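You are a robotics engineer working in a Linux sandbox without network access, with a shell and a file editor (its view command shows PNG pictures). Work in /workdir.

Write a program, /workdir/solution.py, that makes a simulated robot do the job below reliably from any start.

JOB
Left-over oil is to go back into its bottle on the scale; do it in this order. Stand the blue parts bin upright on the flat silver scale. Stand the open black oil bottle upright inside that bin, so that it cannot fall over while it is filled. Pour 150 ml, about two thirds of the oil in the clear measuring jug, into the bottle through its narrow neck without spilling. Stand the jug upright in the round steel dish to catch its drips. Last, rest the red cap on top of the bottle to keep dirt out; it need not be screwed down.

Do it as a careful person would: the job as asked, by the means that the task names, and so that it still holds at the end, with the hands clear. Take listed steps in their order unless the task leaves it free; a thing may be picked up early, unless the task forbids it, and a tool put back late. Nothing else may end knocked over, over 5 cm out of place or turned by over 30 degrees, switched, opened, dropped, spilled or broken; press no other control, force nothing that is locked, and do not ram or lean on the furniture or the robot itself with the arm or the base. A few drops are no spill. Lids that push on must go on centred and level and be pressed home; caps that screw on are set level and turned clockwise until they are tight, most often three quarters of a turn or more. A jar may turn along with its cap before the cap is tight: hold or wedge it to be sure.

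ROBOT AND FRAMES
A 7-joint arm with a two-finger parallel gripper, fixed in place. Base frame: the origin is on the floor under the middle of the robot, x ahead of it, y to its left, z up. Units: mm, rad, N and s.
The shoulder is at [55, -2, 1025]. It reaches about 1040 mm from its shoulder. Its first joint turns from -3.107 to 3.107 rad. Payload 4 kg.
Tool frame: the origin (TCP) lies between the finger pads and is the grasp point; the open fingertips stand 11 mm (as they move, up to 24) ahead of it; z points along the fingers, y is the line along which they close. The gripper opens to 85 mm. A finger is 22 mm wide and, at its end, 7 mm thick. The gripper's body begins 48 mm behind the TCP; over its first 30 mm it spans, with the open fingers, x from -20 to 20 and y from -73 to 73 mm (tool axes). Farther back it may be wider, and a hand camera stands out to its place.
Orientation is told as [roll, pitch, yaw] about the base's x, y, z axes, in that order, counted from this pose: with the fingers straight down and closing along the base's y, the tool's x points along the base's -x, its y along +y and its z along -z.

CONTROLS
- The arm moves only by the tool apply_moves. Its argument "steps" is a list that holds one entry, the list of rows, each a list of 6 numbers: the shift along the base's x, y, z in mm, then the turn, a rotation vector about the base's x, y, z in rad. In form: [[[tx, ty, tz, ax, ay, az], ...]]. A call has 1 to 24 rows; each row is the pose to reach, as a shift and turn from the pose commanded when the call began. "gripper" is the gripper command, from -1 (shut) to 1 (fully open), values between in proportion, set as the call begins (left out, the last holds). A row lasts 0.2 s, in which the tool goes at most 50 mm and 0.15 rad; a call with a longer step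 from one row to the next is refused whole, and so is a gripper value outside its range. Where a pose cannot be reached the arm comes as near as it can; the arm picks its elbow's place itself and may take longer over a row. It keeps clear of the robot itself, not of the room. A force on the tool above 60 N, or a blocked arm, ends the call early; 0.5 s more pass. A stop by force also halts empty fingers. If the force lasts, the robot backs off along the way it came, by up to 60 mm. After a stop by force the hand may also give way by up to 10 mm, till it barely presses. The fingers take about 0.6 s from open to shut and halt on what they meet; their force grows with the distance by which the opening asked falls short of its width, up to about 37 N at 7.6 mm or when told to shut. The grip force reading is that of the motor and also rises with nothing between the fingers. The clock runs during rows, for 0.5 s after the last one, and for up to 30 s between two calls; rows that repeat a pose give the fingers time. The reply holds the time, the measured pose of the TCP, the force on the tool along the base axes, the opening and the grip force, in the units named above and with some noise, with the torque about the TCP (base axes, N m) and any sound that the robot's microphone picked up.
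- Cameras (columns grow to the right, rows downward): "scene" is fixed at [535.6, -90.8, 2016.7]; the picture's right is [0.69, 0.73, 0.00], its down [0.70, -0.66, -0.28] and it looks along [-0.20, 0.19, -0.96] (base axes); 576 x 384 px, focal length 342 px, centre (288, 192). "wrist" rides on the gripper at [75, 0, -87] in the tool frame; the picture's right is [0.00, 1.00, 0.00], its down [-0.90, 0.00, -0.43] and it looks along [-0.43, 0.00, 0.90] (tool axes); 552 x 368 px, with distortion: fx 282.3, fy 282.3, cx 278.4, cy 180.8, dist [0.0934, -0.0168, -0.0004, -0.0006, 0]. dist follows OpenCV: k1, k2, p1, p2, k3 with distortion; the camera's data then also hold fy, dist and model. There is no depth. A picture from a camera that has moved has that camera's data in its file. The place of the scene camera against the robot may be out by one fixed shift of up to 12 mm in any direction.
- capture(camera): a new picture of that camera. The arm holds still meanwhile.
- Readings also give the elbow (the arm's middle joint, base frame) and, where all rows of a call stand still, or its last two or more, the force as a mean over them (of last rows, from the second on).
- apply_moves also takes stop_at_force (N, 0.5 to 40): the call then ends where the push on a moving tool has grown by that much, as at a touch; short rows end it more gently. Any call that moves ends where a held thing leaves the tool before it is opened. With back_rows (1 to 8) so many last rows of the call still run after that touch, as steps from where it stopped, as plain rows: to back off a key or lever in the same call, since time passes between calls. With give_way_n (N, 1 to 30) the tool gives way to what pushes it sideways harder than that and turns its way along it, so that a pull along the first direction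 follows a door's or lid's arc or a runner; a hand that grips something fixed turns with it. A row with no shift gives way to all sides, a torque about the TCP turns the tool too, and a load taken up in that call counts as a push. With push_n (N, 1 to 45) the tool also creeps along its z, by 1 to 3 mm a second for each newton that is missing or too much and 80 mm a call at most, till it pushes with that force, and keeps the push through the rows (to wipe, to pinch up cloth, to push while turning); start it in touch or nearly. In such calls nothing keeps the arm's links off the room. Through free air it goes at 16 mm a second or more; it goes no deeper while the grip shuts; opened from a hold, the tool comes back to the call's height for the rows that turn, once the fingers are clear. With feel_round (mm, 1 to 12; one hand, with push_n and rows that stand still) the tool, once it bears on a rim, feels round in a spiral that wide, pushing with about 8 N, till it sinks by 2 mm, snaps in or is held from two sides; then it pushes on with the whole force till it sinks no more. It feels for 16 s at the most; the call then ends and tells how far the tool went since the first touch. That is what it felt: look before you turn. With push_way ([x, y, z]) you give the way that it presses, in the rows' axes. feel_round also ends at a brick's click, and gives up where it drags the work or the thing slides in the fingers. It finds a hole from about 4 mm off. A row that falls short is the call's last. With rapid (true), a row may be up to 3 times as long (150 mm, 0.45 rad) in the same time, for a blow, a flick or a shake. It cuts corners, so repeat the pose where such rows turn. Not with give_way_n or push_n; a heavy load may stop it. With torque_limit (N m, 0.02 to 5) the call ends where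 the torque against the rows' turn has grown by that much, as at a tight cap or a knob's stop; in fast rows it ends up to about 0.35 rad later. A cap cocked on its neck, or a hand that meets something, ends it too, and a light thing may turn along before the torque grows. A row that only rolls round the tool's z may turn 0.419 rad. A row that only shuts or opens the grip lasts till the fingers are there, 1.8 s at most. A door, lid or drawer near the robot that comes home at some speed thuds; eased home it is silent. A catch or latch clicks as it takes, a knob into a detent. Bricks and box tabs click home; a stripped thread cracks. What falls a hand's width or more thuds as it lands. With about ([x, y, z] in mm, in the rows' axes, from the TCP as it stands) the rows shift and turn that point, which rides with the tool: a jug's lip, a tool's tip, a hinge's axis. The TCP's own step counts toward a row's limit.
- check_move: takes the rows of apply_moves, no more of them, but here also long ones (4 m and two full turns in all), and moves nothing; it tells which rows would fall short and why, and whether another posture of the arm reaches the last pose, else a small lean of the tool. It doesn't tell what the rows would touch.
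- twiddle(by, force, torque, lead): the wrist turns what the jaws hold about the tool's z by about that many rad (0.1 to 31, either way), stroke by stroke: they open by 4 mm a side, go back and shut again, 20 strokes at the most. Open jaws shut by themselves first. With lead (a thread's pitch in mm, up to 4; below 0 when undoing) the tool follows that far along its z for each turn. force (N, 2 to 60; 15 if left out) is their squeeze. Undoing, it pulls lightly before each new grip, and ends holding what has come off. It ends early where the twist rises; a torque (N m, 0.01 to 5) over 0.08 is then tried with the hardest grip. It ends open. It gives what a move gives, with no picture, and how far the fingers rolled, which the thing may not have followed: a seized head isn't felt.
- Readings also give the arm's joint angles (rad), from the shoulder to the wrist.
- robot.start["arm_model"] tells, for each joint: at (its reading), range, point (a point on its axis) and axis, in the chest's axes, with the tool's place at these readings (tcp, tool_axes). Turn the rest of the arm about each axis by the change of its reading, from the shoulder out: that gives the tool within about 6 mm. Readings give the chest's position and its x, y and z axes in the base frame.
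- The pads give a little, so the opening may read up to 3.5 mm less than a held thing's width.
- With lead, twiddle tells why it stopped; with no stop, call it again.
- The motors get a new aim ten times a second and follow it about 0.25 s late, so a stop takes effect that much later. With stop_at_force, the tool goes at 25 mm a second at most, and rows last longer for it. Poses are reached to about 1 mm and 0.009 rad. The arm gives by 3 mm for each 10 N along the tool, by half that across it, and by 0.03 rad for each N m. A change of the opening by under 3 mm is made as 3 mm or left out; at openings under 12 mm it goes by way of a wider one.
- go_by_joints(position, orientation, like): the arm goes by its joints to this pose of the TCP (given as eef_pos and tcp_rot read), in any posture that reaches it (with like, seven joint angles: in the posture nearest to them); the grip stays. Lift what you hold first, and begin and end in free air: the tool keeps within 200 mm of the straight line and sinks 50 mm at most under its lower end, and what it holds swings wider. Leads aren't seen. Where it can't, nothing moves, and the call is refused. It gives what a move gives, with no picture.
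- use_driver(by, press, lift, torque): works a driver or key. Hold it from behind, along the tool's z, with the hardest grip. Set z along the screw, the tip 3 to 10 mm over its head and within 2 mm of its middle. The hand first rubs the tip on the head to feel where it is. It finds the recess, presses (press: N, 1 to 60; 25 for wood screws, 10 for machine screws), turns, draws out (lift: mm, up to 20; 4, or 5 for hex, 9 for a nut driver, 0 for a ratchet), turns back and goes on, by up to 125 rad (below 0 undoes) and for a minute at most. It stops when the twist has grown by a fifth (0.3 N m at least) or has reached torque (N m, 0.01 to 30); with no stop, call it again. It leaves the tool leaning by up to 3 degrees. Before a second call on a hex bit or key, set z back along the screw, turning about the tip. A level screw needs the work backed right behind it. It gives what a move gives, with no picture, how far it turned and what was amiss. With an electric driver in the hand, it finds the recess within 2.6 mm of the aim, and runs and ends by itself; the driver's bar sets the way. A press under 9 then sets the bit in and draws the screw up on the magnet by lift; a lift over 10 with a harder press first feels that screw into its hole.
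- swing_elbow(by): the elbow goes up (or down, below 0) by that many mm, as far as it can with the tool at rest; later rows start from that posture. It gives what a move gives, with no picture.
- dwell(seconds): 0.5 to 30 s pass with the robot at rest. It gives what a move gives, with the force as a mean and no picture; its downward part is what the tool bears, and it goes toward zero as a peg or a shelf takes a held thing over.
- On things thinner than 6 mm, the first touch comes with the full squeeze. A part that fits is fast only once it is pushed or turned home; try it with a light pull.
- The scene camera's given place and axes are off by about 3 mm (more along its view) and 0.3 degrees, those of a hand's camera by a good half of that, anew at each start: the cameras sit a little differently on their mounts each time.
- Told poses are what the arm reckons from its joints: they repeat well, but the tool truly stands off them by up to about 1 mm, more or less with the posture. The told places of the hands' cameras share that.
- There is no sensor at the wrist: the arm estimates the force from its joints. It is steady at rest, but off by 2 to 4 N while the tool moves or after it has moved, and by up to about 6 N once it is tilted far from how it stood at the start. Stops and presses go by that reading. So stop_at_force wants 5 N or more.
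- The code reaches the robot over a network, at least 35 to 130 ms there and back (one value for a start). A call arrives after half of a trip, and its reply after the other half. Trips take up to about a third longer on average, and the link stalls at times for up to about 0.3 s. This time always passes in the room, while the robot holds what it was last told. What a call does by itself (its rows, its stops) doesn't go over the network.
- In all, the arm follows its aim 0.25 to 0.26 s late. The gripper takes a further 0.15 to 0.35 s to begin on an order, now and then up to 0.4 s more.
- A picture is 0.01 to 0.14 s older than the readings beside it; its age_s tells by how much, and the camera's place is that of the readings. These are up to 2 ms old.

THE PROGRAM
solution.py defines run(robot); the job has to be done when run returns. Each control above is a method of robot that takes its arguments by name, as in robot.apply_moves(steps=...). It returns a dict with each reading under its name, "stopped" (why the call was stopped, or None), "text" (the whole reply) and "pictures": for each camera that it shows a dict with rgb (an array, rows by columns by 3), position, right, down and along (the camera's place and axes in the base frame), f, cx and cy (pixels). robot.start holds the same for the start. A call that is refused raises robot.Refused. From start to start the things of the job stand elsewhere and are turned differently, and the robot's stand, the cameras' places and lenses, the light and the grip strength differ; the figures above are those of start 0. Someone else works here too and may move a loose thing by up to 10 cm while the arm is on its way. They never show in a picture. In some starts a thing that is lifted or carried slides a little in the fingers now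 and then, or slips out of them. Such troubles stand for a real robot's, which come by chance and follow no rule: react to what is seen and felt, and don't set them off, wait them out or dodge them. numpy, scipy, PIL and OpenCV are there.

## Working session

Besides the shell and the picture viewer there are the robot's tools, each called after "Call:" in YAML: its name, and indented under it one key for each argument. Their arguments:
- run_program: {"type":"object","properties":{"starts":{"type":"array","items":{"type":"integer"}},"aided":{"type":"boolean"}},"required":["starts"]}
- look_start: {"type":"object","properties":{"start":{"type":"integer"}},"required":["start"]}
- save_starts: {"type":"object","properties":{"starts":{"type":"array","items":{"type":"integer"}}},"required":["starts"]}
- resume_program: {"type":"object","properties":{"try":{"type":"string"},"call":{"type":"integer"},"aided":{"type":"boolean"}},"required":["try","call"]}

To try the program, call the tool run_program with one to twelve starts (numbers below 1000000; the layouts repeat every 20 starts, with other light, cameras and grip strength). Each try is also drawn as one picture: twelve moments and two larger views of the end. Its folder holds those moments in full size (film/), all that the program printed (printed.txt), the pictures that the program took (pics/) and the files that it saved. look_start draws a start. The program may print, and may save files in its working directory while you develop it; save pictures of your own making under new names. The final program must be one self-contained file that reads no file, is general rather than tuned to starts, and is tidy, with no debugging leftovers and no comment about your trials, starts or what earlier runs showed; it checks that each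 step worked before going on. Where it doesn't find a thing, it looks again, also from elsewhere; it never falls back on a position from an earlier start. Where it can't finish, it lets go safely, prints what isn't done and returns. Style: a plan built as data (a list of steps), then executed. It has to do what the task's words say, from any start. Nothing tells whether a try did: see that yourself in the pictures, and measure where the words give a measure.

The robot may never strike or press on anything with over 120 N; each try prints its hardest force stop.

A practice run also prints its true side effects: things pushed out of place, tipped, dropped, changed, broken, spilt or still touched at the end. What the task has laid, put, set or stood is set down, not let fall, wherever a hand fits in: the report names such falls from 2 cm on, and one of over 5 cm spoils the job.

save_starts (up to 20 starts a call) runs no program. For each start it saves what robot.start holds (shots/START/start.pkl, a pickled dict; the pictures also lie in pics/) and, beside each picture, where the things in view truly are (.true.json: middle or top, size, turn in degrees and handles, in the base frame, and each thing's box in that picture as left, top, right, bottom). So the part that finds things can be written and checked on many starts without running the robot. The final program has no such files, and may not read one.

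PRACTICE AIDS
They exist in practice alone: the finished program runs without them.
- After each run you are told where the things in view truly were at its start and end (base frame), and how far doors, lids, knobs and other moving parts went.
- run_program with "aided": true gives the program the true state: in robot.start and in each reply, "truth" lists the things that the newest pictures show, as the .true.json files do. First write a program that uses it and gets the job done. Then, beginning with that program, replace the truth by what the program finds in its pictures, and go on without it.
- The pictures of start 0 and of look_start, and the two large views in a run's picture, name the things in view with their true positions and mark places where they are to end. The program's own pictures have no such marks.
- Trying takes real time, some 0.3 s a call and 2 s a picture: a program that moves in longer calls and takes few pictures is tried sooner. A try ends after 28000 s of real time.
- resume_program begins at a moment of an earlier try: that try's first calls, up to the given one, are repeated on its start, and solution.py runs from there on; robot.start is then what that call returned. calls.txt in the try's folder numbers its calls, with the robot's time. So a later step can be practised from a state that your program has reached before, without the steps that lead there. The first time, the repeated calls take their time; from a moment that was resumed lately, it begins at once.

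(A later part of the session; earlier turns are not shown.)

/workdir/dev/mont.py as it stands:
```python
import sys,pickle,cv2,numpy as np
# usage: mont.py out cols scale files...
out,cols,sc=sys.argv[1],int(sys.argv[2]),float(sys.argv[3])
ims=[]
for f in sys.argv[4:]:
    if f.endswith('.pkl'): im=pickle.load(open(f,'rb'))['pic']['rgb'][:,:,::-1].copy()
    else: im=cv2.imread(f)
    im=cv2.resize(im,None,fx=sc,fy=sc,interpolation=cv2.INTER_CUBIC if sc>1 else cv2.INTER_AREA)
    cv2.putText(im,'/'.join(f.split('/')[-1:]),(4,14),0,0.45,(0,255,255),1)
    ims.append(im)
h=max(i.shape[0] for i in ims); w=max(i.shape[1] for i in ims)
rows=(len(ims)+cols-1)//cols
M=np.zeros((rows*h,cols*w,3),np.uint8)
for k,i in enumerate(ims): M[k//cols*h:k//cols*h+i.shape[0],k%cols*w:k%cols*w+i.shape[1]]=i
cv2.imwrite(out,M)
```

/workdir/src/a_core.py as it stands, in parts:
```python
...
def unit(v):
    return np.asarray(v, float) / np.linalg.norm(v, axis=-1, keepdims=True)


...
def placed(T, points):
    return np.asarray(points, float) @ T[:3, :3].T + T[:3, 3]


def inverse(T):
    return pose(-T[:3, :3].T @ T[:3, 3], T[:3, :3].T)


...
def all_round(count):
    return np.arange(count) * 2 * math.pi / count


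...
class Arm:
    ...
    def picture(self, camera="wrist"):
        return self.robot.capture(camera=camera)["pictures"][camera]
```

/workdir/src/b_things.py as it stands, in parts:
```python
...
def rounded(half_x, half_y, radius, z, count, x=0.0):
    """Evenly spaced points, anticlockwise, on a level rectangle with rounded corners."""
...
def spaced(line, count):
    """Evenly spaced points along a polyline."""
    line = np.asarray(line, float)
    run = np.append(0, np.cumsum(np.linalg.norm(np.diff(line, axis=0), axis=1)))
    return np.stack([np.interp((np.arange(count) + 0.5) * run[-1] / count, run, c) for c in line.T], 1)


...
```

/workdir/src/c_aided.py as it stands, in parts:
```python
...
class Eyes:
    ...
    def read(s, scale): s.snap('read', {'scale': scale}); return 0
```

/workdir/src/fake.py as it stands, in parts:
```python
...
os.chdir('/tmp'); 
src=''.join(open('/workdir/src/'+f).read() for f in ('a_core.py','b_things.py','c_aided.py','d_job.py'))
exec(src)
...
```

Call:
run_program:
  starts: [21,26,31,37,52,75]
  aided: true

```text
start 21: the program ran to its end; ended at 72 s after 39 calls; force stops 0; side effects: none; picture: runs/021_start21/film.png
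truly, at the start (base frame, mm): parts bin middle [177.0, 629.0, 922.0], turned -45.0 degrees; kitchen scale pan top [345.0, 501.0, 878.0], turned -45.0 degrees; motor oil bottle middle [431.0, 318.0, 971.0], turned -45.0 degrees; tub top [177.0, 629.0, 864.0], turned -45.0 degrees; measuring jug middle [597.0, 223.0, 932.0], turned -45.0 degrees; dish top [721.0, 71.0, 874.0], turned -45.0 degrees; lid middle [552.0, 410.0, 871.0], turned -45.0 degrees; steel parts dish middle [721.0, 71.0, 881.0], turned -45.0 degrees
truly, at the end (base frame, mm): parts bin middle [346.0, 516.0, 940.0], turned -135.0 degrees; kitchen scale pan top [345.0, 501.0, 878.0], turned -45.0 degrees; motor oil bottle middle [431.0, 318.0, 971.0], turned -45.0 degrees; tub top [346.0, 516.0, 882.0], turned -135.0 degrees; measuring jug middle [597.0, 223.0, 932.0], turned -45.0 degrees; dish top [721.0, 71.0, 874.0], turned -45.0 degrees; lid middle [552.0, 410.0, 871.0], turned -45.0 degrees; kitchen scale tare button middle [310.0, 388.0, 879.0], slid to -0.0 (shut 0.0, open 2.0); kitchen scale middle [332.0, 488.0, 869.0], turned -45.0 degrees; steel parts dish middle [721.0, 71.0, 881.0], turned -45.0 degrees
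truly, parts that move: shaft seal box lid turns from 0 (shut) to 150 (open) degrees: -0 at the start, -0 to -0 on the way, -0 at the end; kitchen scale tare button slides from 0 (shut) to 2 (open) mm: -0 at the start, -0 to -0 on the way, -0 at the end
TROUBLE found no way to take the bottle 85.2 [ 432.  277. 1142.] [ 0.06  0.26 -0.52  1.34 -0.17  1.39  1.04]

start 26: the program ran to its end; ended at 79 s after 47 calls; force stops 0; side effects: none; picture: runs/021_start26/film.png
truly, at the start (base frame, mm): parts bin middle [212.0, 453.0, 922.0], turned -45.0 degrees; kitchen scale pan top [380.0, 324.0, 878.0], turned -45.0 degrees; motor oil bottle middle [467.0, 141.0, 971.0], turned -45.0 degrees; tub top [212.0, 453.0, 864.0], turned -45.0 degrees; measuring jug middle [633.0, 46.0, 932.0], turned -45.0 degrees; dish top [757.0, -106.0, 874.0], turned -45.0 degrees; lid middle [587.0, 233.0, 871.0], turned -45.0 degrees; kitchen scale tare button middle [346.0, 211.0, 879.0], slid to -0.0 (shut 0.0, open 2.0); kitchen scale middle [368.0, 311.0, 869.0], turned -45.0 degrees
truly, at the end (base frame, mm): parts bin middle [382.0, 340.0, 940.0], turned 45.0 degrees; kitchen scale pan top [380.0, 324.0, 878.0], turned -45.0 degrees; motor oil bottle middle [473.0, 139.0, 971.0], turned -41.0 degrees; tub top [382.0, 340.0, 882.0], turned 45.0 degrees; measuring jug middle [633.0, 46.0, 932.0], turned -45.0 degrees; dish top [757.0, -106.0, 874.0], turned -45.0 degrees; lid middle [587.0, 233.0, 871.0], turned -45.0 degrees; kitchen scale tare button middle [346.0, 211.0, 879.0], slid to -0.0 (shut 0.0, open 2.0); kitchen scale middle [368.0, 311.0, 869.0], turned -45.0 degrees
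truly, parts that move: kitchen scale tare button slides from 0 (shut) to 2 (open) mm: -0 at the start, -0 to -0 on the way, -0 at the end; shaft seal box lid turns from 0 (shut) to 150 (open) degrees: -0 at the start, -0 to -0 on the way, -0 at the end; repair kit box lid turns from 0 (shut) to 150 (open) degrees: -0 at the start, -0 to -0 on the way, -0 at the end; bearing box lid turns from 0 (shut) to 150 (open) degrees: -0 at the start, -0 to -0 on the way, -0 at the end
TROUBLE the arm stopped: stopped in row 5: the held thing left the tool; the commanded pose is now the measured one 0.0 [ 467.  141. 1122.] [-0.75  0.25 -1.23  1.54  0.14  1.23  0.33]

start 31: the program ran to its end; ended at 347 s after 172 calls; force stops 0; side effects: none; picture: runs/021_start31/film.png
truly, at the start (base frame, mm): parts bin middle [283.0, 453.0, 922.0], turned -45.0 degrees; kitchen scale pan top [451.0, 324.0, 878.0], turned -45.0 degrees; motor oil bottle middle [537.0, 141.0, 971.0], turned -45.0 degrees; tub top [283.0, 453.0, 864.0], turned -45.0 degrees; measuring jug middle [703.0, 46.0, 932.0], turned -45.0 degrees; dish top [827.0, -106.0, 874.0], turned -45.0 degrees; lid middle [658.0, 233.0, 871.0], turned -45.0 degrees; kitchen scale tare button middle [416.0, 211.0, 879.0], slid to -0.0 (shut 0.0, open 2.0); kitchen scale middle [438.0, 311.0, 869.0], turned -45.0 degrees
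truly, at the end (base frame, mm): parts bin middle [452.0, 340.0, 940.0], turned -134.0 degrees; motor oil bottle middle [455.0, 339.0, 993.0], turned -44.0 degrees; measuring jug middle [830.0, -121.0, 946.0], turned -84.0 degrees; dish top [827.0, -106.0, 874.0], turned -45.0 degrees; lid middle [455.0, 339.0, 1100.0], turned -45.0 degrees; kitchen scale middle [438.0, 311.0, 869.0], turned -45.0 degrees; kitchen scale tare button middle [416.0, 211.0, 879.0], slid to -0.0 (shut 0.0, open 2.0)
truly, parts that move: kitchen scale tare button slides from 0 (shut) to 2 (open) mm: -0 at the start, -0 to -0 on the way, -0 at the end; front puller jaw turns from -6 (shut) to 28 (open) degrees: -0.3 at the start, -0.3 to -0.3 on the way, -0.3 at the end; puller spindle slides from -60 (shut) to 2 (open) mm: 0 at the start, 0 to 0 on the way, 0 at the end; upper puller jaw turns from -6 (shut) to 28 (open) degrees: 21 at the start, 21 to 21 on the way, 21 at the end; bearing box lid turns from 0 (shut) to 150 (open) degrees: -0 at the start, -0 to -0 on the way, -0 at the end; shaft seal box lid turns from 0 (shut) to 150 (open) degrees: -0 at the start, -0 to -0 on the way, -0 at the end; repair kit box lid turns from 0 (shut) to 150 (open) degrees: -0 at the start, -0 to -0 on the way, -0 at the end

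start 37: the program ran to its end; ended at 350 s after 172 calls; force stops 0; side effects: none; picture: runs/021_start37/film.png
truly, at the start (base frame, mm): parts bin middle [570.0, 170.0, 922.0], turned -90.0 degrees; kitchen scale pan top [598.0, -40.0, 878.0], turned -90.0 degrees; motor oil bottle middle [530.0, -230.0, 971.0], turned -90.0 degrees; tub top [570.0, 170.0, 864.0], turned -90.0 degrees; measuring jug middle [580.0, -415.0, 932.0], turned -90.0 degrees; dish top [560.0, -610.0, 874.0], turned -90.0 degrees; lid middle [680.0, -250.0, 871.0], turned -90.0 degrees; kitchen scale middle [580.0, -40.0, 869.0], turned -90.0 degrees; kitchen scale tare button middle [494.0, -95.0, 879.0], slid to -0.0 (shut 0.0, open 2.0); long nut driver middle [675.0, 326.0, 871.0], turned -90.0 degrees
truly, at the end (base frame, mm): parts bin middle [610.0, -31.0, 940.0], turned -180.0 degrees; motor oil bottle middle [610.0, -32.0, 993.0], turned -90.0 degrees; measuring jug middle [551.0, -622.0, 946.0], turned -130.0 degrees; dish top [560.0, -610.0, 874.0], turned -90.0 degrees; lid middle [610.0, -32.0, 1100.0], turned -90.0 degrees; kitchen scale middle [580.0, -40.0, 869.0], turned -90.0 degrees; kitchen scale tare button middle [494.0, -95.0, 879.0], slid to -0.0 (shut 0.0, open 2.0); worn shaft seal middle [914.0, -16.0, 912.0], turned -90.0 degrees; pump impeller middle [914.0, -16.0, 904.0], turned -90.0 degrees
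truly, parts that move: kitchen scale tare button slides from 0 (shut) to 2 (open) mm: -0 at the start, -0 to -0 on the way, -0 at the end; shaft seal box lid turns from 0 (shut) to 150 (open) degrees: -0 at the start, -0 to -0 on the way, -0 at the end; repair kit box lid turns from 0 (shut) to 150 (open) degrees: -0 at the start, -0 to -0 on the way, -0 at the end; bearing box lid turns from 0 (shut) to 150 (open) degrees: -0 at the start, -0 to -0 on the way, -0 at the end; front puller jaw turns from -6 (shut) to 28 (open) degrees: -0.3 at the start, -0.3 to -0.3 on the way, -0.3 at the end; upper puller jaw turns from -6 (shut) to 28 (open) degrees: 21 at the start, 21 to 21 on the way, 21 at the end; puller spindle slides from -60 (shut) to 2 (open) mm: 0 at the start, 0 to 0 on the way, 0 at the end

start 52: the program ran to its end; ended at 345 s after 172 calls; force stops 0; side effects: none; picture: runs/021_start52/film.png
truly, at the start (base frame, mm): parts bin middle [106.0, 488.0, 922.0], turned -45.0 degrees; kitchen scale pan top [274.0, 359.0, 878.0], turned -45.0 degrees; motor oil bottle middle [361.0, 177.0, 971.0], turned -45.0 degrees; tub top [106.0, 488.0, 864.0], turned -45.0 degrees; measuring jug middle [527.0, 82.0, 932.0], turned -45.0 degrees; dish top [651.0, -71.0, 874.0], turned -45.0 degrees; lid middle [481.0, 269.0, 871.0], turned -45.0 degrees; steel parts dish middle [651.0, -71.0, 881.0], turned -45.0 degrees; kitchen scale middle [262.0, 346.0, 869.0], turned -45.0 degrees
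truly, at the end (base frame, mm): parts bin middle [277.0, 376.0, 940.0], turned 45.0 degrees; motor oil bottle middle [277.0, 375.0, 993.0], turned -45.0 degrees; measuring jug middle [661.0, -80.0, 946.0], turned -45.0 degrees; dish top [651.0, -71.0, 874.0], turned -45.0 degrees; lid middle [277.0, 375.0, 1100.0], turned -44.0 degrees; kitchen scale middle [262.0, 346.0, 869.0], turned -45.0 degrees; kitchen scale tare button middle [240.0, 247.0, 879.0], slid to -0.0 (shut 0.0, open 2.0); worn shaft seal middle [481.0, 599.0, 912.0], turned -45.0 degrees; shaft seal box lid middle [590.0, 590.0, 992.0], turned to -0.0 degrees (shut 0.0, open 150.0); pump impeller middle [481.0, 599.0, 904.0], turned -45.0 degrees
truly, parts that move: shaft seal box lid turns from 0 (shut) to 150 (open) degrees: -0 at the start, -0 to -0 on the way, -0 at the end; kitchen scale tare button slides from 0 (shut) to 2 (open) mm: -0 at the start, -0 to -0 on the way, -0 at the end; repair kit box lid turns from 0 (shut) to 150 (open) degrees: -0 at the start, -0 to -0 on the way, -0 at the end; bearing box lid turns from 0 (shut) to 150 (open) degrees: -0 at the start, -0 to -0 on the way, -0 at the end; upper puller jaw turns from -6 (shut) to 28 (open) degrees: 21 at the start, 21 to 21 on the way, 21 at the end; front puller jaw turns from -6 (shut) to 28 (open) degrees: -0.3 at the start, -0.3 to -0.3 on the way, -0.3 at the end; puller spindle slides from -60 (shut) to 2 (open) mm: 0 at the start, 0 to 0 on the way, 0 at the end; puller screw turns from -14400 (shut) to 480 (open) degrees: -0 at the start, -0 to -0 on the way, -0 at the end

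start 75: the program ran to its end; ended at 352 s after 173 calls; force stops 0; side effects: none; picture: runs/021_start75/film.png
truly, at the start (base frame, mm): parts bin middle [247.0, 417.0, 922.0], turned -45.0 degrees; kitchen scale pan top [416.0, 288.0, 878.0], turned -45.0 degrees; motor oil bottle middle [502.0, 106.0, 971.0], turned -45.0 degrees; tub top [247.0, 417.0, 864.0], turned -45.0 degrees; measuring jug middle [668.0, 11.0, 932.0], turned -45.0 degrees; dish top [792.0, -141.0, 874.0], turned -45.0 degrees; lid middle [622.0, 198.0, 871.0], turned -45.0 degrees; kitchen scale tare button middle [381.0, 176.0, 879.0], slid to -0.0 (shut 0.0, open 2.0); steel parts dish middle [792.0, -141.0, 881.0], turned -45.0 degrees; kitchen scale middle [403.0, 276.0, 869.0], turned -45.0 degrees
truly, at the end (base frame, mm): parts bin middle [417.0, 305.0, 940.0], turned 45.0 degrees; motor oil bottle middle [417.0, 304.0, 993.0], turned -46.0 degrees; measuring jug middle [799.0, -153.0, 946.0], turned -67.0 degrees; dish top [792.0, -141.0, 874.0], turned -45.0 degrees; lid middle [417.0, 304.0, 1100.0], turned -46.0 degrees; kitchen scale middle [403.0, 276.0, 869.0], turned -45.0 degrees; kitchen scale tare button middle [381.0, 176.0, 879.0], slid to -0.0 (shut 0.0, open 2.0); worn shaft seal middle [623.0, 529.0, 912.0], turned -45.0 degrees
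truly, parts that move: kitchen scale tare button slides from 0 (shut) to 2 (open) mm: -0 at the start, -0 to -0 on the way, -0 at the end; shaft seal box lid turns from 0 (shut) to 150 (open) degrees: -0 at the start, -0 to -0 on the way, -0 at the end; repair kit box lid turns from 0 (shut) to 150 (open) degrees: -0 at the start, -0 to -0 on the way, -0 at the end; bearing box lid turns from 0 (shut) to 150 (open) degrees: -0 at the start, -0 to -0 on the way, -0 at the end; front puller jaw turns from -6 (shut) to 28 (open) degrees: -0.3 at the start, -0.3 to -0.3 on the way, -0.3 at the end; puller spindle slides from -60 (shut) to 2 (open) mm: 0 at the start, 0 to 0 on the way, 0 at the end; puller screw turns from -14400 (shut) to 480 (open) degrees: -0 at the start, -0 to -0 on the way, -0 at the end; upper puller jaw turns from -6 (shut) to 28 (open) degrees: 21 at the start, 21 to 21 on the way, 21 at the end
```

```bash
cd /workdir; for r in $(ls -d runs/02[1-6]*); do echo "== $r"; grep -v choose $r/log.txt | grep -v -E "^grip jug 9.[3-7] \[ ?-?[01]\.[0-9]? +-?[01]\.[0-9]? +-?[01]\.[0-9]? *\]" | cut -c1-150; done
```

```text
== runs/021_start21
grip bin 2.8 [ 1.  -0.3 -2. ] tilt 2 believed 0.4
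grip bin 2.8 [ 1.3 -0.7 -2.8] tilt 2 believed 0.1
touch bin [1.9 1.5 1.7]
== runs/021_start26
grip bin 2.7 [ 1.3 -0.3 -3. ] tilt 2 believed 0.2
grip bin 2.7 [ 1.5 -0.3 -2.8] tilt 2 believed 0.1
touch bin [-1.1 -0.8  1.4]
MOVED 10 find_bottle bottle [  6.  -2. -41.] 4 tcp [ 467.  141. 1122.] at [473. 139. 860.] t None
== runs/021_start31
grip bin 2.9 [ 1.2  0.4 -3.5] tilt 2 believed 0.5
grip bin 2.9 [ 1.3  0.5 -2.5] tilt 2 believed 0.2
touch bin [1.  1.6 2. ]
grip bottle 34.0 [ 0.5  2.1 -2.7] tilt 0 believed 0.2
grip bottle 34.0 [ 0.   2.1 -2.4] tilt 1 believed 0.2
touch bottle [ 0.6 -1.4  3. ]
grip jug 10.1 [ 1.7  0.7 -0.3] tilt 3 believed 2.6
nudge True -0.2
nudge True -0.1
grip jug 10.1 [1.4 0.8 0.1] tilt 0 believed 0.2
touch jug [ 0.9 -0.2 -0.3]
grip cap 39.5 [ 0.5 -0.1 -1.1] tilt 0 believed 0.2
grip cap 39.5 [ 0.8 -0.1 -0.3] tilt 0 believed 0.3
touch cap [0.4 0.5 0.4]
== runs/021_start37
grip bin 2.9 [ 1.7  0.5 -2.7] tilt 2 believed 0.3
grip bin 2.9 [ 1.6  0.8 -3. ] tilt 2 believed 0.3
touch bin [ 2.1 -0.5  1.5]
grip bottle 34.0 [-0.2  1.3 -3.1] tilt 0 believed 0.1
grip bottle 34.0 [ 0.7  1.1 -3.3] tilt 0 believed 0.4
touch bottle [-0.5 -0.4  3.7]
nudge True 0.7
nudge True 0.4
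touch jug [ 0.4 -0.5  0. ]
grip cap 39.6 [ 0.3 -1.4 -0.2] tilt 0 believed 0.2
grip cap 39.6 [ 0.1 -0.7  0.1] tilt 0 believed 0.3
touch cap [ 0.5  0.  -0.4]
== runs/021_start52
grip bin 2.9 [ 1.   0.3 -2. ] tilt 2 believed 0.1
grip bin 2.9 [ 1.1 -0.3 -3.1] tilt 2 believed 0.4
touch bin [-0.1 -0.5  2.8]
grip bottle 32.9 [ 0.3  1.  -4. ] tilt 1 believed 0.0
grip bottle 32.9 [-0.1  0.9 -3.9] tilt 1 believed 0.0
touch bottle [-0.3  0.   4.7]
nudge True -0.0
nudge True 0.0
touch jug [ 0.7  0.4 -0.1]
grip cap 39.1 [ 0.6 -0.2  0.6] tilt 0 believed 0.1
grip cap 39.1 [ 0.2 -0.4  0.7] tilt 0 believed 0.1
touch cap [-0.5 -0.4 -0.3]
== runs/021_start75
grip bin 2.9 [ 0.9  1.3 -1.8] tilt 2 believed 0.3
grip bin 2.9 [ 2.   0.9 -5.4] tilt 2 believed 0.2
touch bin [-1.  -1.2  4.6]
grip bottle 34.9 [ 0.1  0.  -1. ] tilt 0 believed 0.4
grip bottle 33.8 [-0.6  1.2 -6. ] tilt 1 believed 0.5
touch bottle [ 1.4 -0.8  6.6]
grip jug 9.7 [ 1.3 -2.  -2.4] tilt 1 believed 0.3
grip jug 9.7 [ 1.9 -2.2 -2.8] tilt 69 believed 69.1
nudge True 2.0
grip jug 9.7 [ 1.4 -1.6 -2.6] tilt 1 believed 0.4
grip jug 9.7 [ 0.9 -0.6 -6.5] tilt 74 believed 74.5
nudge True 6.5
grip jug 9.7 [  1.1   1.3 -17.4] tilt 2 believed 0.1
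touch jug [ 1.1  1.6 18.4]
grip cap 39.6 [0.5 0.5 0.5] tilt 0 believed 0.2
grip cap 39.6 [0.3 0.5 1.1] tilt 0 believed 0.2
touch cap [-0.1 -0.1 -0.7]
```

```bash
cd /workdir && ls runs/021_start31/*.pkl | xargs -n1 basename | tr '\n' ' '; python3 dev/mont.py /tmp/m.png 3 1.15 runs/021_start{31,37,52}/p{16,17,18}_find_jug.pkl runs/021_start75/p{19,20,26}_grip_jug.pkl
```

```text
p01_scene.pkl p02_find_scale.pkl p03_find_bin.pkl p04_find_bin.pkl p05_grip_bin.pkl p06_grip_bin.pkl p07_find_bin.pkl p08_find_bottle.pkl p09_find_bottle.pkl p10_grip_bottle.pkl p11_grip_bottle.pkl p12_find_bottle.pkl p13_read.pkl p14_find_dish.pkl p15_find_jug.pkl p16_find_jug.pkl p17_find_jug.pkl p18_grip_jug.pkl p19_grip_jug.pkl p20_grip_jug.pkl p21_read.pkl p22_grip_jug.pkl p23_grip_jug.pkl p24_read.pkl p25_grip_jug.pkl p26_find_jug.pkl p27_find_bottle.pkl p28_find_cap.pkl p29_find_cap.pkl p30_find_cap.pkl p31_grip_cap.pkl p32_grip_cap.pkl p33_find_cap.pkl p34_scene.pkl Traceback (most recent call last):
  File "/workdir/dev/mont.py", line 6, in <module>
    if f.endswith('.pkl'): im=pickle.load(open(f,'rb'))['pic']['rgb'][:,:,::-1].copy()
                                          ~~~~^^^^^^^^
FileNotFoundError: [Errno 2] No such file or directory: 'runs/021_start31/p18_find_jug.pkl'
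```

View /tmp/m.png

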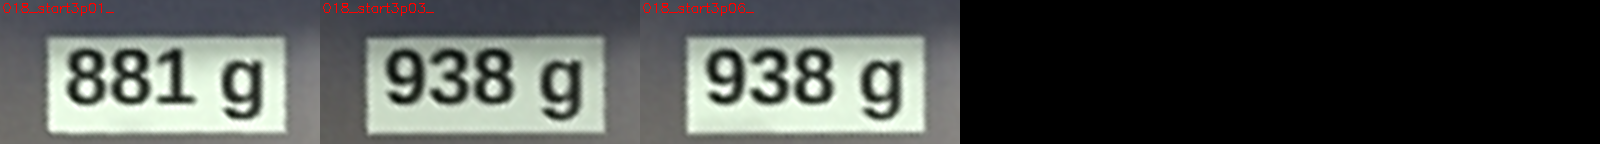

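```bash
cd /workdir && python3 dev/mont.py /tmp/m.png 3 1.15 runs/021_start{31,37,52}/p{15,16,17}_find_jug.pkl runs/021_start75/p{18,23,25}_grip_jug.pkl
```

```text
(no output)
```

View /tmp/m.png

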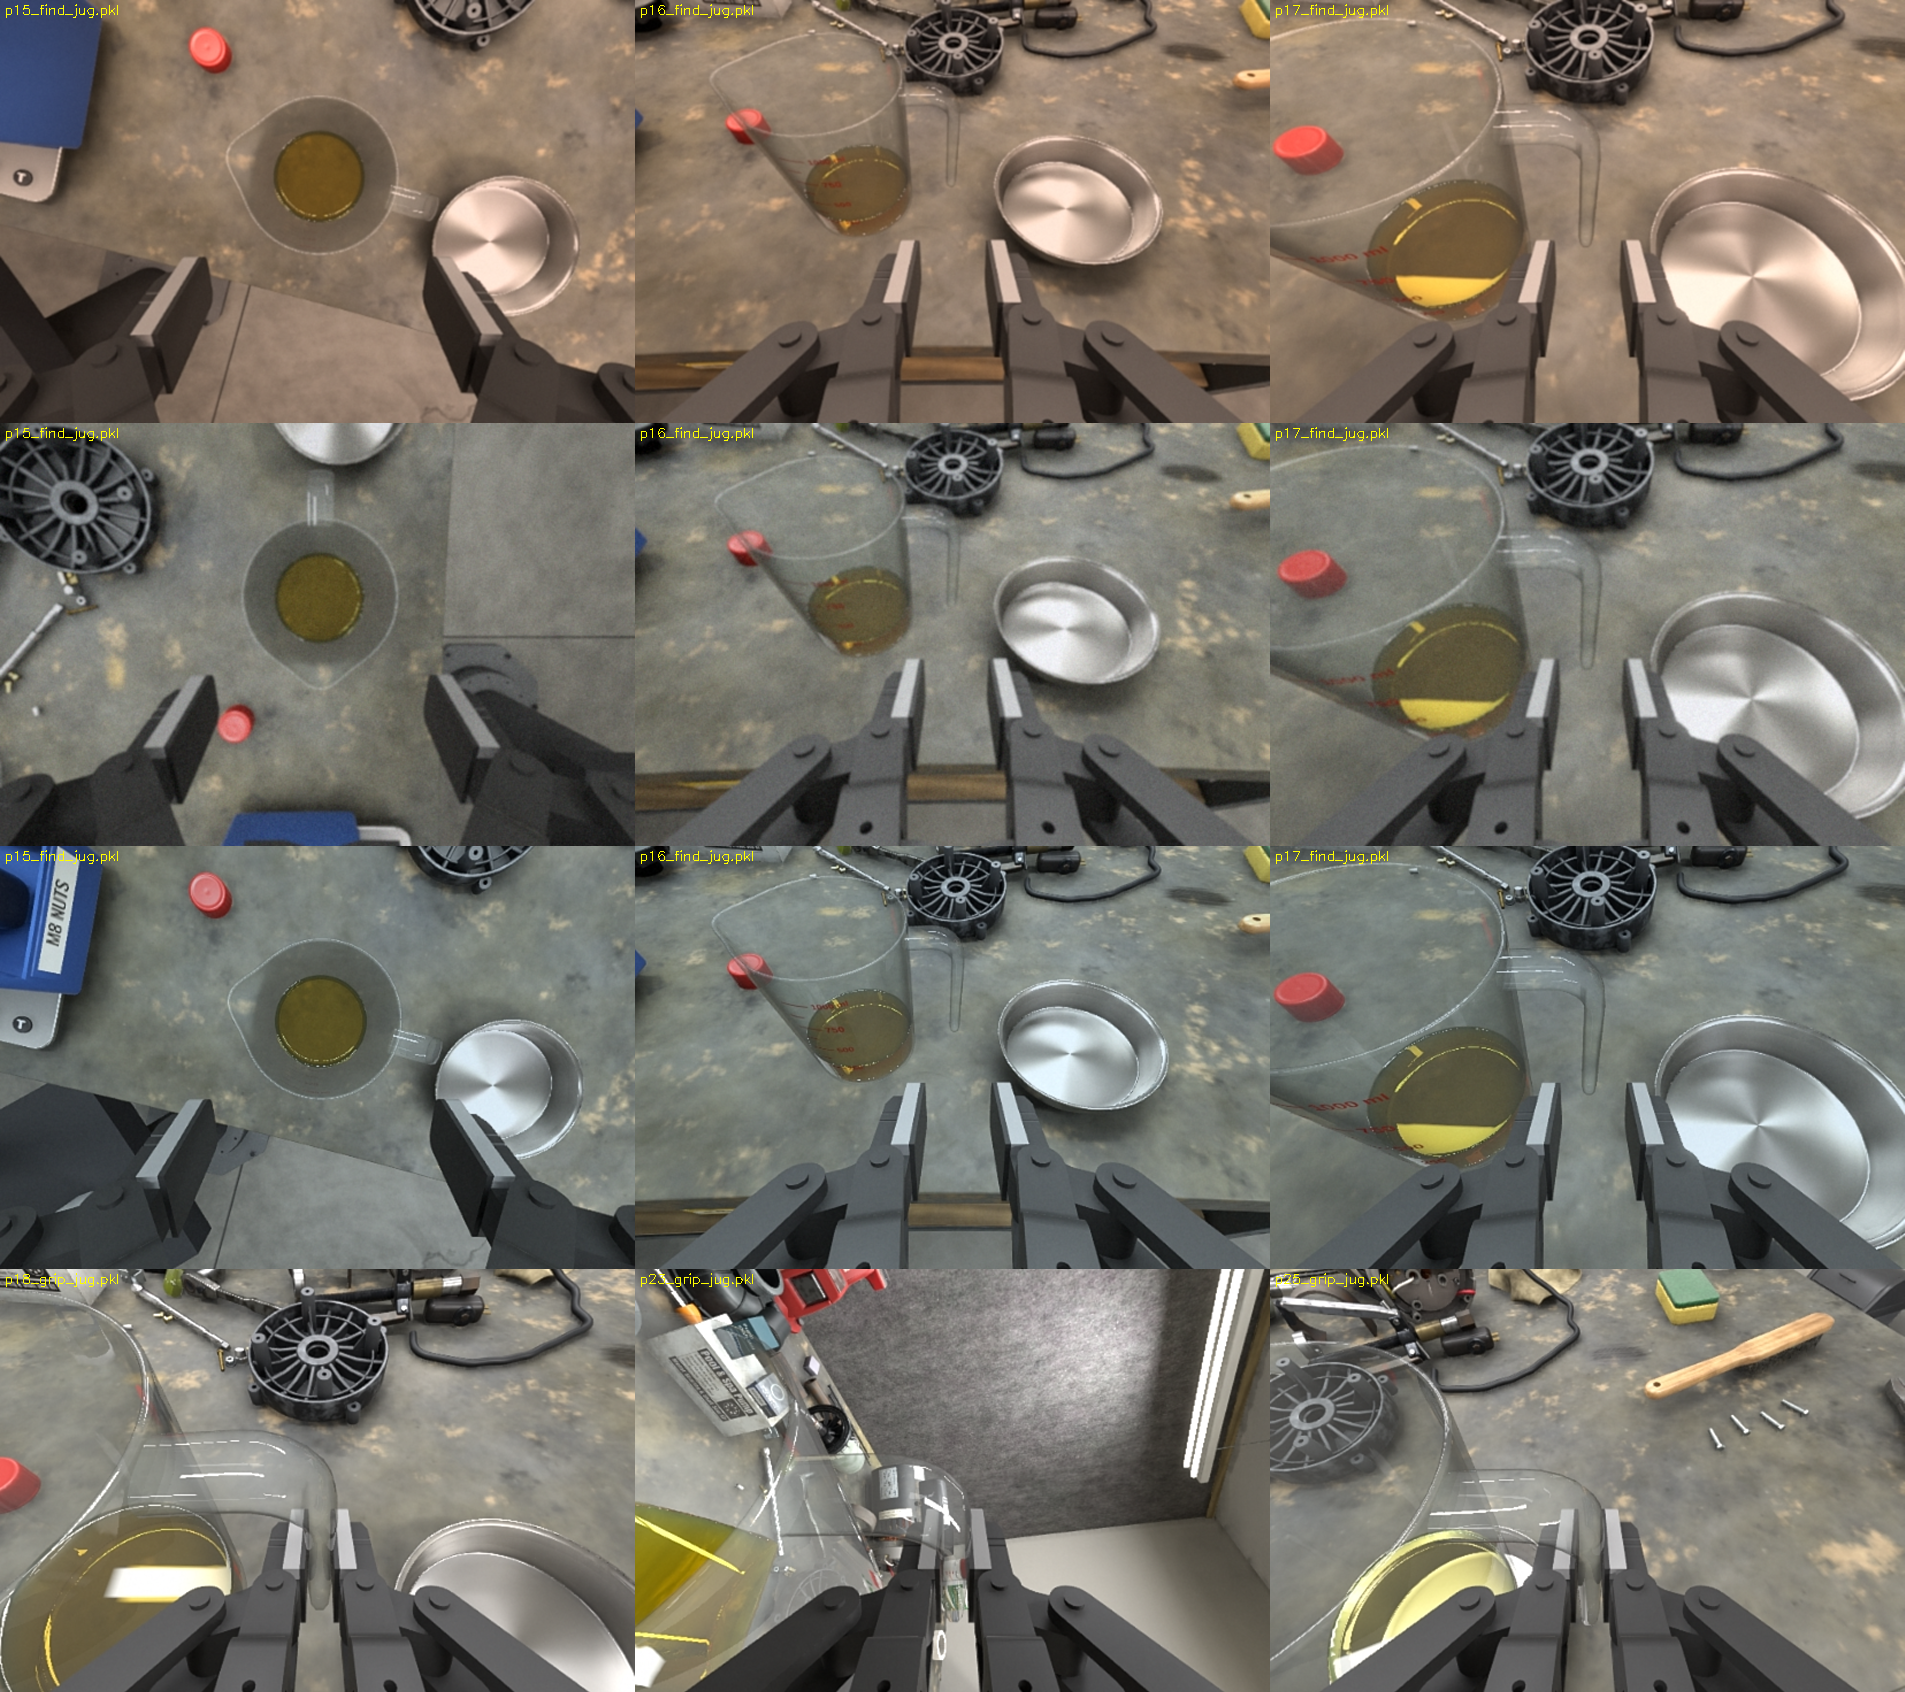

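```bash
cd /workdir/src && cat > c_vision.py <<'EOF'


# ---------------------------------------------------------------- pictures

class Picture:
    """A camera's picture, split into channels that hardly depend on brightness and colour cast."""

    def __init__(self, data, hiding=()):
        self.eye = np.array(data["position"], float)
        self.axes = np.array([data["right"], data["down"], data["along"]], float)
        self.focal = np.array([data["f"], data.get("fy", data["f"])])
        self.centre = np.array([data["cx"], data["cy"]]) - 0.5
        self.lens = data.get("dist", (0, 0, 0, 0, 0))
        self.rgb = np.asarray(data["rgb"], np.float32)
        red, green, blue = np.moveaxis(np.log(cv2.GaussianBlur(self.rgb, (0, 0), 0.6) + 15), 2, 0)
        self.channels = {"light": (red + green + blue) / 3, "blue": blue - red, "red": red - green,
                         "yellow": green - blue, "green": green - (red + blue) / 2}
        self.open = np.ones(red.shape, np.float32)
        self.open[:2] = self.open[-2:] = self.open[:, :2] = self.open[:, -2:] = 0
        for corners in hiding:
            cv2.fillConvexPoly(self.open, cv2.convexHull(np.round(self.project(corners)).astype(np.int32)), 0)
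        self.blurred = {}

    def project(self, points):
        local = (points - self.eye) @ self.axes.T
        x, y = np.moveaxis(local[..., :2] / np.maximum(local[..., 2:], 5), -1, 0)
        k1, k2, p1, p2, k3 = self.lens
        r2 = np.minimum(x * x + y * y, 2.5)
        gain = 1 + r2 * (k1 + r2 * (k2 + r2 * k3))
        bent = [x * gain + 2 * p1 * x * y + p2 * (r2 + 2 * x * x), y * gain + p1 * (r2 + 2 * y * y) + 2 * p2 * x * y]
        return np.stack(bent, -1) * self.focal + self.centre

    def zoom(self, point):
        """Pixels to the mm at a point."""
        return self.focal[0] / max((point - self.eye) @ self.axes[2], 40)

    @staticmethod
    def sample(image, pixels):
        flat = pixels.astype(np.float32).reshape(-1, pixels.shape[-2], 2)
        return cv2.remap(image, flat, None, cv2.INTER_LINEAR).reshape(pixels.shape[:-1] + image.shape[2:])

    def channel(self, name, blur):
        if (name, blur) not in self.blurred:
            self.blurred[name, blur] = cv2.GaussianBlur(self.channels[name], (0, 0), blur)
        return self.blurred[name, blur]

    def normals(self, T, stroke):
        """Where a stroke of a thing at pose T lies in the picture, and the way outwards from it."""
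        pixels = self.project(placed(T, stroke.points))
        along = unit(self.project(placed(T, stroke.points + stroke.tangents)) - pixels + 1e-9)
        return pixels, np.stack([-along[:, 1], along[:, 0]], 1)

    def contrast(self, cue, pixels, normals, blur):
        """How clearly the picture shows a cue at these places; about 1 or more where it is plain."""
        image, reach = self.channel(cue.channel, blur), (blur + 0.8) * normals
        inside, outside = self.sample(image, pixels - reach), self.sample(image, pixels + reach)
        if cue.kind == "line":
            return (self.sample(image, pixels) - (inside + outside) / 2 - 0.3 * np.abs(inside - outside)) / cue.size
        return np.abs(inside - outside) / cue.size if cue.kind == "edge" else (inside - outside) / cue.size


# ---------------------------------------------------------------- how the things look

@dataclass(frozen=True)
class Cue:
    """A "step" of this size from outside to inside, an "edge" either way, or a thin "line"."""
    channel: str
    size: float
    kind: str = "step"


@dataclass
class Stroke:
    """Points along a contour in a thing's frame; seen from the camera, its inside lies to the left."""
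    cue: Cue
    points: np.ndarray
    tangents: np.ndarray
    weight: float = 1.0
    exact: bool = True


def stroke(cue, line, count, **more):
    points = spaced(line, 3 * count)
    return Stroke(cue, points[1::3], unit(points[2::3] - points[::3]), **more)


def loop(cue, points, count, **more):
    return stroke(cue, np.vstack([points, points[:1]]), count, **more)


def ring(radius, z, x=0.0):
    return rounded(radius, radius, radius, z, 48, x)


def block(*ranges):
    return np.stack(np.meshgrid(*ranges), -1).reshape(-1, 3).astype(float)


def silhouette(cue, parts, eye, count, **more):
    """The outline of a union of convex parts, as seen from `eye`."""
    along = unit(np.vstack(parts).mean(0) - eye)
    right = unit(np.cross(along, (0.3, 0.9, 0.1)))
    axes = np.array([right, np.cross(along, right), along])

    def flat(points):
        local = (points - eye) @ axes.T
        return 1000 * local[:, :2] / np.maximum(local[:, 2:], 5)

    rims = [part[cv2.convexHull(flat(part).astype(np.float32), clockwise=True, returnPoints=False)[:, 0]]
            for part in parts]
    lengths = np.array([np.linalg.norm(rim - np.roll(rim, 1, 0), axis=1).sum() for rim in rims])
    points, tangents = [], []
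    for i, rim in enumerate(rims):
        outline = loop(cue, rim, math.ceil(count * lengths[i] / lengths.max()))
        free = np.ones(len(outline.points), bool)
        for other in rims[:i] + rims[i + 1:]:
            corners = flat(other)
            sides, to = unit(np.roll(corners, -1, 0) - corners), flat(outline.points)[:, None] - corners
            free &= (sides[:, 0] * to[..., 1] - sides[:, 1] * to[..., 0]).max(1) > -0.5
        points.append(outline.points[free])
        tangents.append(outline.tangents[free])
    return Stroke(cue, np.vstack(points), np.vstack(tangents), **more)


BIN_WALLS = [np.vstack([block((70 * side, 72 * side), (-113, 113), 0), block((70 * side, 75 * side), (-117, 117), 125)])
             for side in (-1, 1)]
BIN_WALLS += [np.vstack([block((-72, 72), 113, 0), block((-75, 75), (112, 117), 125)]),
              np.vstack([block((-72, 72), (-113, 113), 0), block((-73, 73), (-117, 115), 68)])]
BOTTLE_BODY = np.vstack([rounded(*section, 48) for section in
                         [(52, 25, 16, 0), (56, 27.5, 18, 8), (58.5, 29, 19, 140), (55, 27, 19, 158), (42, 23, 18, 175),
                          (22, 19, 18, 190)]])
BOTTLE_NECK = np.vstack([ring(17, 188), ring(17, 211.5)])
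CAP_SHELL = np.vstack([ring(20, 0), ring(20, 19), ring(18, 22)])
JUG_HANDLE = [np.vstack([block(58, (-10, 10), (127, 135)), block(88, (-10, 10), (125, 134)), block(98, (-10, 10), 122)]),
              np.vstack([block((91, 99), (-10, 10), 122), block((91, 97), (-8, 8), 30)])]


def jug_rim():
    angle = all_round(120)
    radius = 59.3 + 12.5 * np.exp(-((angle - math.pi) / 0.3) ** 2)
    return np.stack([radius * np.cos(angle), radius * np.sin(angle), np.full(120, 145.0)], 1)


def bin_strokes(eye):
    return [silhouette(Cue("blue", 0.35), BIN_WALLS, eye, 70)]


def scale_strokes(eye):
    display, button = rounded(30, 12, 0.1, 18, 40, 1) + (0, -86, 0), ring(9, 21, 56) + (0, -86, 0)
    return [loop(Cue("light", 0.3), rounded(85, 110, 14, 18, 120), 70),
            loop(Cue("green", 0.05), display, 14, weight=0.2, exact=False),
            loop(Cue("light", -0.4), button, 8, weight=0.2)]


def bottle_strokes(eye):
    return [silhouette(Cue("light", -0.3), [BOTTLE_BODY, BOTTLE_NECK], eye, 60),
            loop(Cue("light", -0.3), ring(17, 211.5), 36, weight=0.5)]


def jug_strokes(eye):
    return [loop(Cue("light", 0.03, "line"), jug_rim(), 120),
            silhouette(Cue("light", 0.08, "edge"), JUG_HANDLE, eye, 30, weight=0.3, exact=False),
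            silhouette(Cue("yellow", 0.2), [np.vstack([ring(46, 3), ring(48, 28)])], eye, 40, weight=0.7, exact=False)]


def dish_strokes(eye):
    return [loop(Cue("light", 0.25), ring(75, 41), 60), loop(Cue("light", 0.15, "edge"), ring(58, 14), 40, weight=0.4)]


def cap_strokes(eye):
    return [silhouette(Cue("red", 0.3), [CAP_SHELL], eye, 48)]


@dataclass(frozen=True)
class Looks:
    strokes: Callable     # the contours for an eye at a given place in the thing's frame
    blob: tuple           # channel, sign, radius and height of the patch of colour by which it is spotted
    turns: int            # how many ways round it is tried
    period: float         # the turn after which it looks the same


LOOKS = {
    "bin": Looks(bin_strokes, ("blue", 1, 90, 60), 72, 2 * math.pi),
    "scale": Looks(scale_strokes, ("light", 1, 95, 18), 72, 2 * math.pi),
    "bottle": Looks(bottle_strokes, ("light", -1, 40, 130), 24, math.pi),
    "jug": Looks(jug_strokes, ("yellow", 1, 48, 25), 72, 2 * math.pi),
    "dish": Looks(dish_strokes, ("light", 1, 70, 25), 1, 0),
    "cap": Looks(cap_strokes, ("red", 1, 21, 15), 1, 0),
}


def strokes_of(name, T, picture):
    return [s for s in LOOKS[name].strokes(placed(inverse(T), picture.eye)) if len(s.points)]
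EOF
cat > vh.py <<'EOF'
# vision harness
import sys, glob, pickle, json, time
exec(''.join(open('/workdir/src/'+f).read() for f in ('a_core.py','b_things.py','c_aided.py')))
exec(open('/workdir/src/c_vision.py').read())
try: exec(open('/workdir/src/c_vision2.py').read())
except FileNotFoundError: pass
log=lambda *a:None
def load(f): return pickle.load(open(f,'rb'))
def tile(ims,cols):
    h=max(i.shape[0] for i in ims); w=max(i.shape[1] for i in ims); rows=(len(ims)+cols-1)//cols
    M=np.zeros((rows*h,cols*w,3),np.uint8)
    for k,i in enumerate(ims): M[k//cols*h:k//cols*h+i.shape[0],k%cols*w:k%cols*w+i.shape[1]]=i
    return M
def overlay(P,name,T,size=460,label='',T2=None):
    S=strokes_of(name,T,P); px=np.vstack([P.normals(T,s)[0] for s in S]); px=np.clip(px,0,np.array(P.rgb.shape[1::-1]))
    c=(px.min(0)+px.max(0))/2; k=size/((px.max(0)-px.min(0)).max()*1.12+12)
    M=np.array([[k,0,size/2-k*c[0]],[0,k,size/2-k*c[1]]])
    im=np.clip(cv2.warpAffine((P.rgb*(0.6+0.4*P.open[...,None]))[:,:,::-1],M,(size,size),flags=cv2.INTER_CUBIC),0,255).astype(np.uint8).copy()
    for TT,col in((T,(0,255,0)),(T2,(255,0,255))):
      if TT is not None:
        for s in strokes_of(name,TT,P):
            p,n=P.normals(TT,s); p=p*k+M[:,2]
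            for a,b in zip(p,n):
                if abs(a).max()<5000: cv2.circle(im,tuple(np.round(a*8).astype(int).tolist()),8,col,-1,cv2.LINE_AA,3)
    cv2.putText(im,label,(3,12),0,0.42,(0,255,255),1); return im
EOF
python3 - <<'EOF'
exec(open('/workdir/src/vh.py').read())
ims=[]
for r,n,name in [('021_start52',3,'bin'),('021_start52',4,'bin'),('021_start52',13,'bin'),('021_start31',2,'scale'),('021_start52',8,'bottle'),('021_start52',9,'bottle'),('021_start52',13,'bottle'),('021_start31',14,'dish'),('021_start52',15,'jug'),('021_start52',16,'jug'),('021_start52',17,'jug'),('021_start52',30,'cap')]:
    f=glob.glob(f'/workdir/runs/{r}/p{n:02d}*')[0]; d=load(f); ims.append(overlay(Picture(d['pic']),name,d['all'][name],label=f[-22:]))
cv2.imwrite('/tmp/m.png',tile(ims,4))
EOF
```

```text
(no output)
```

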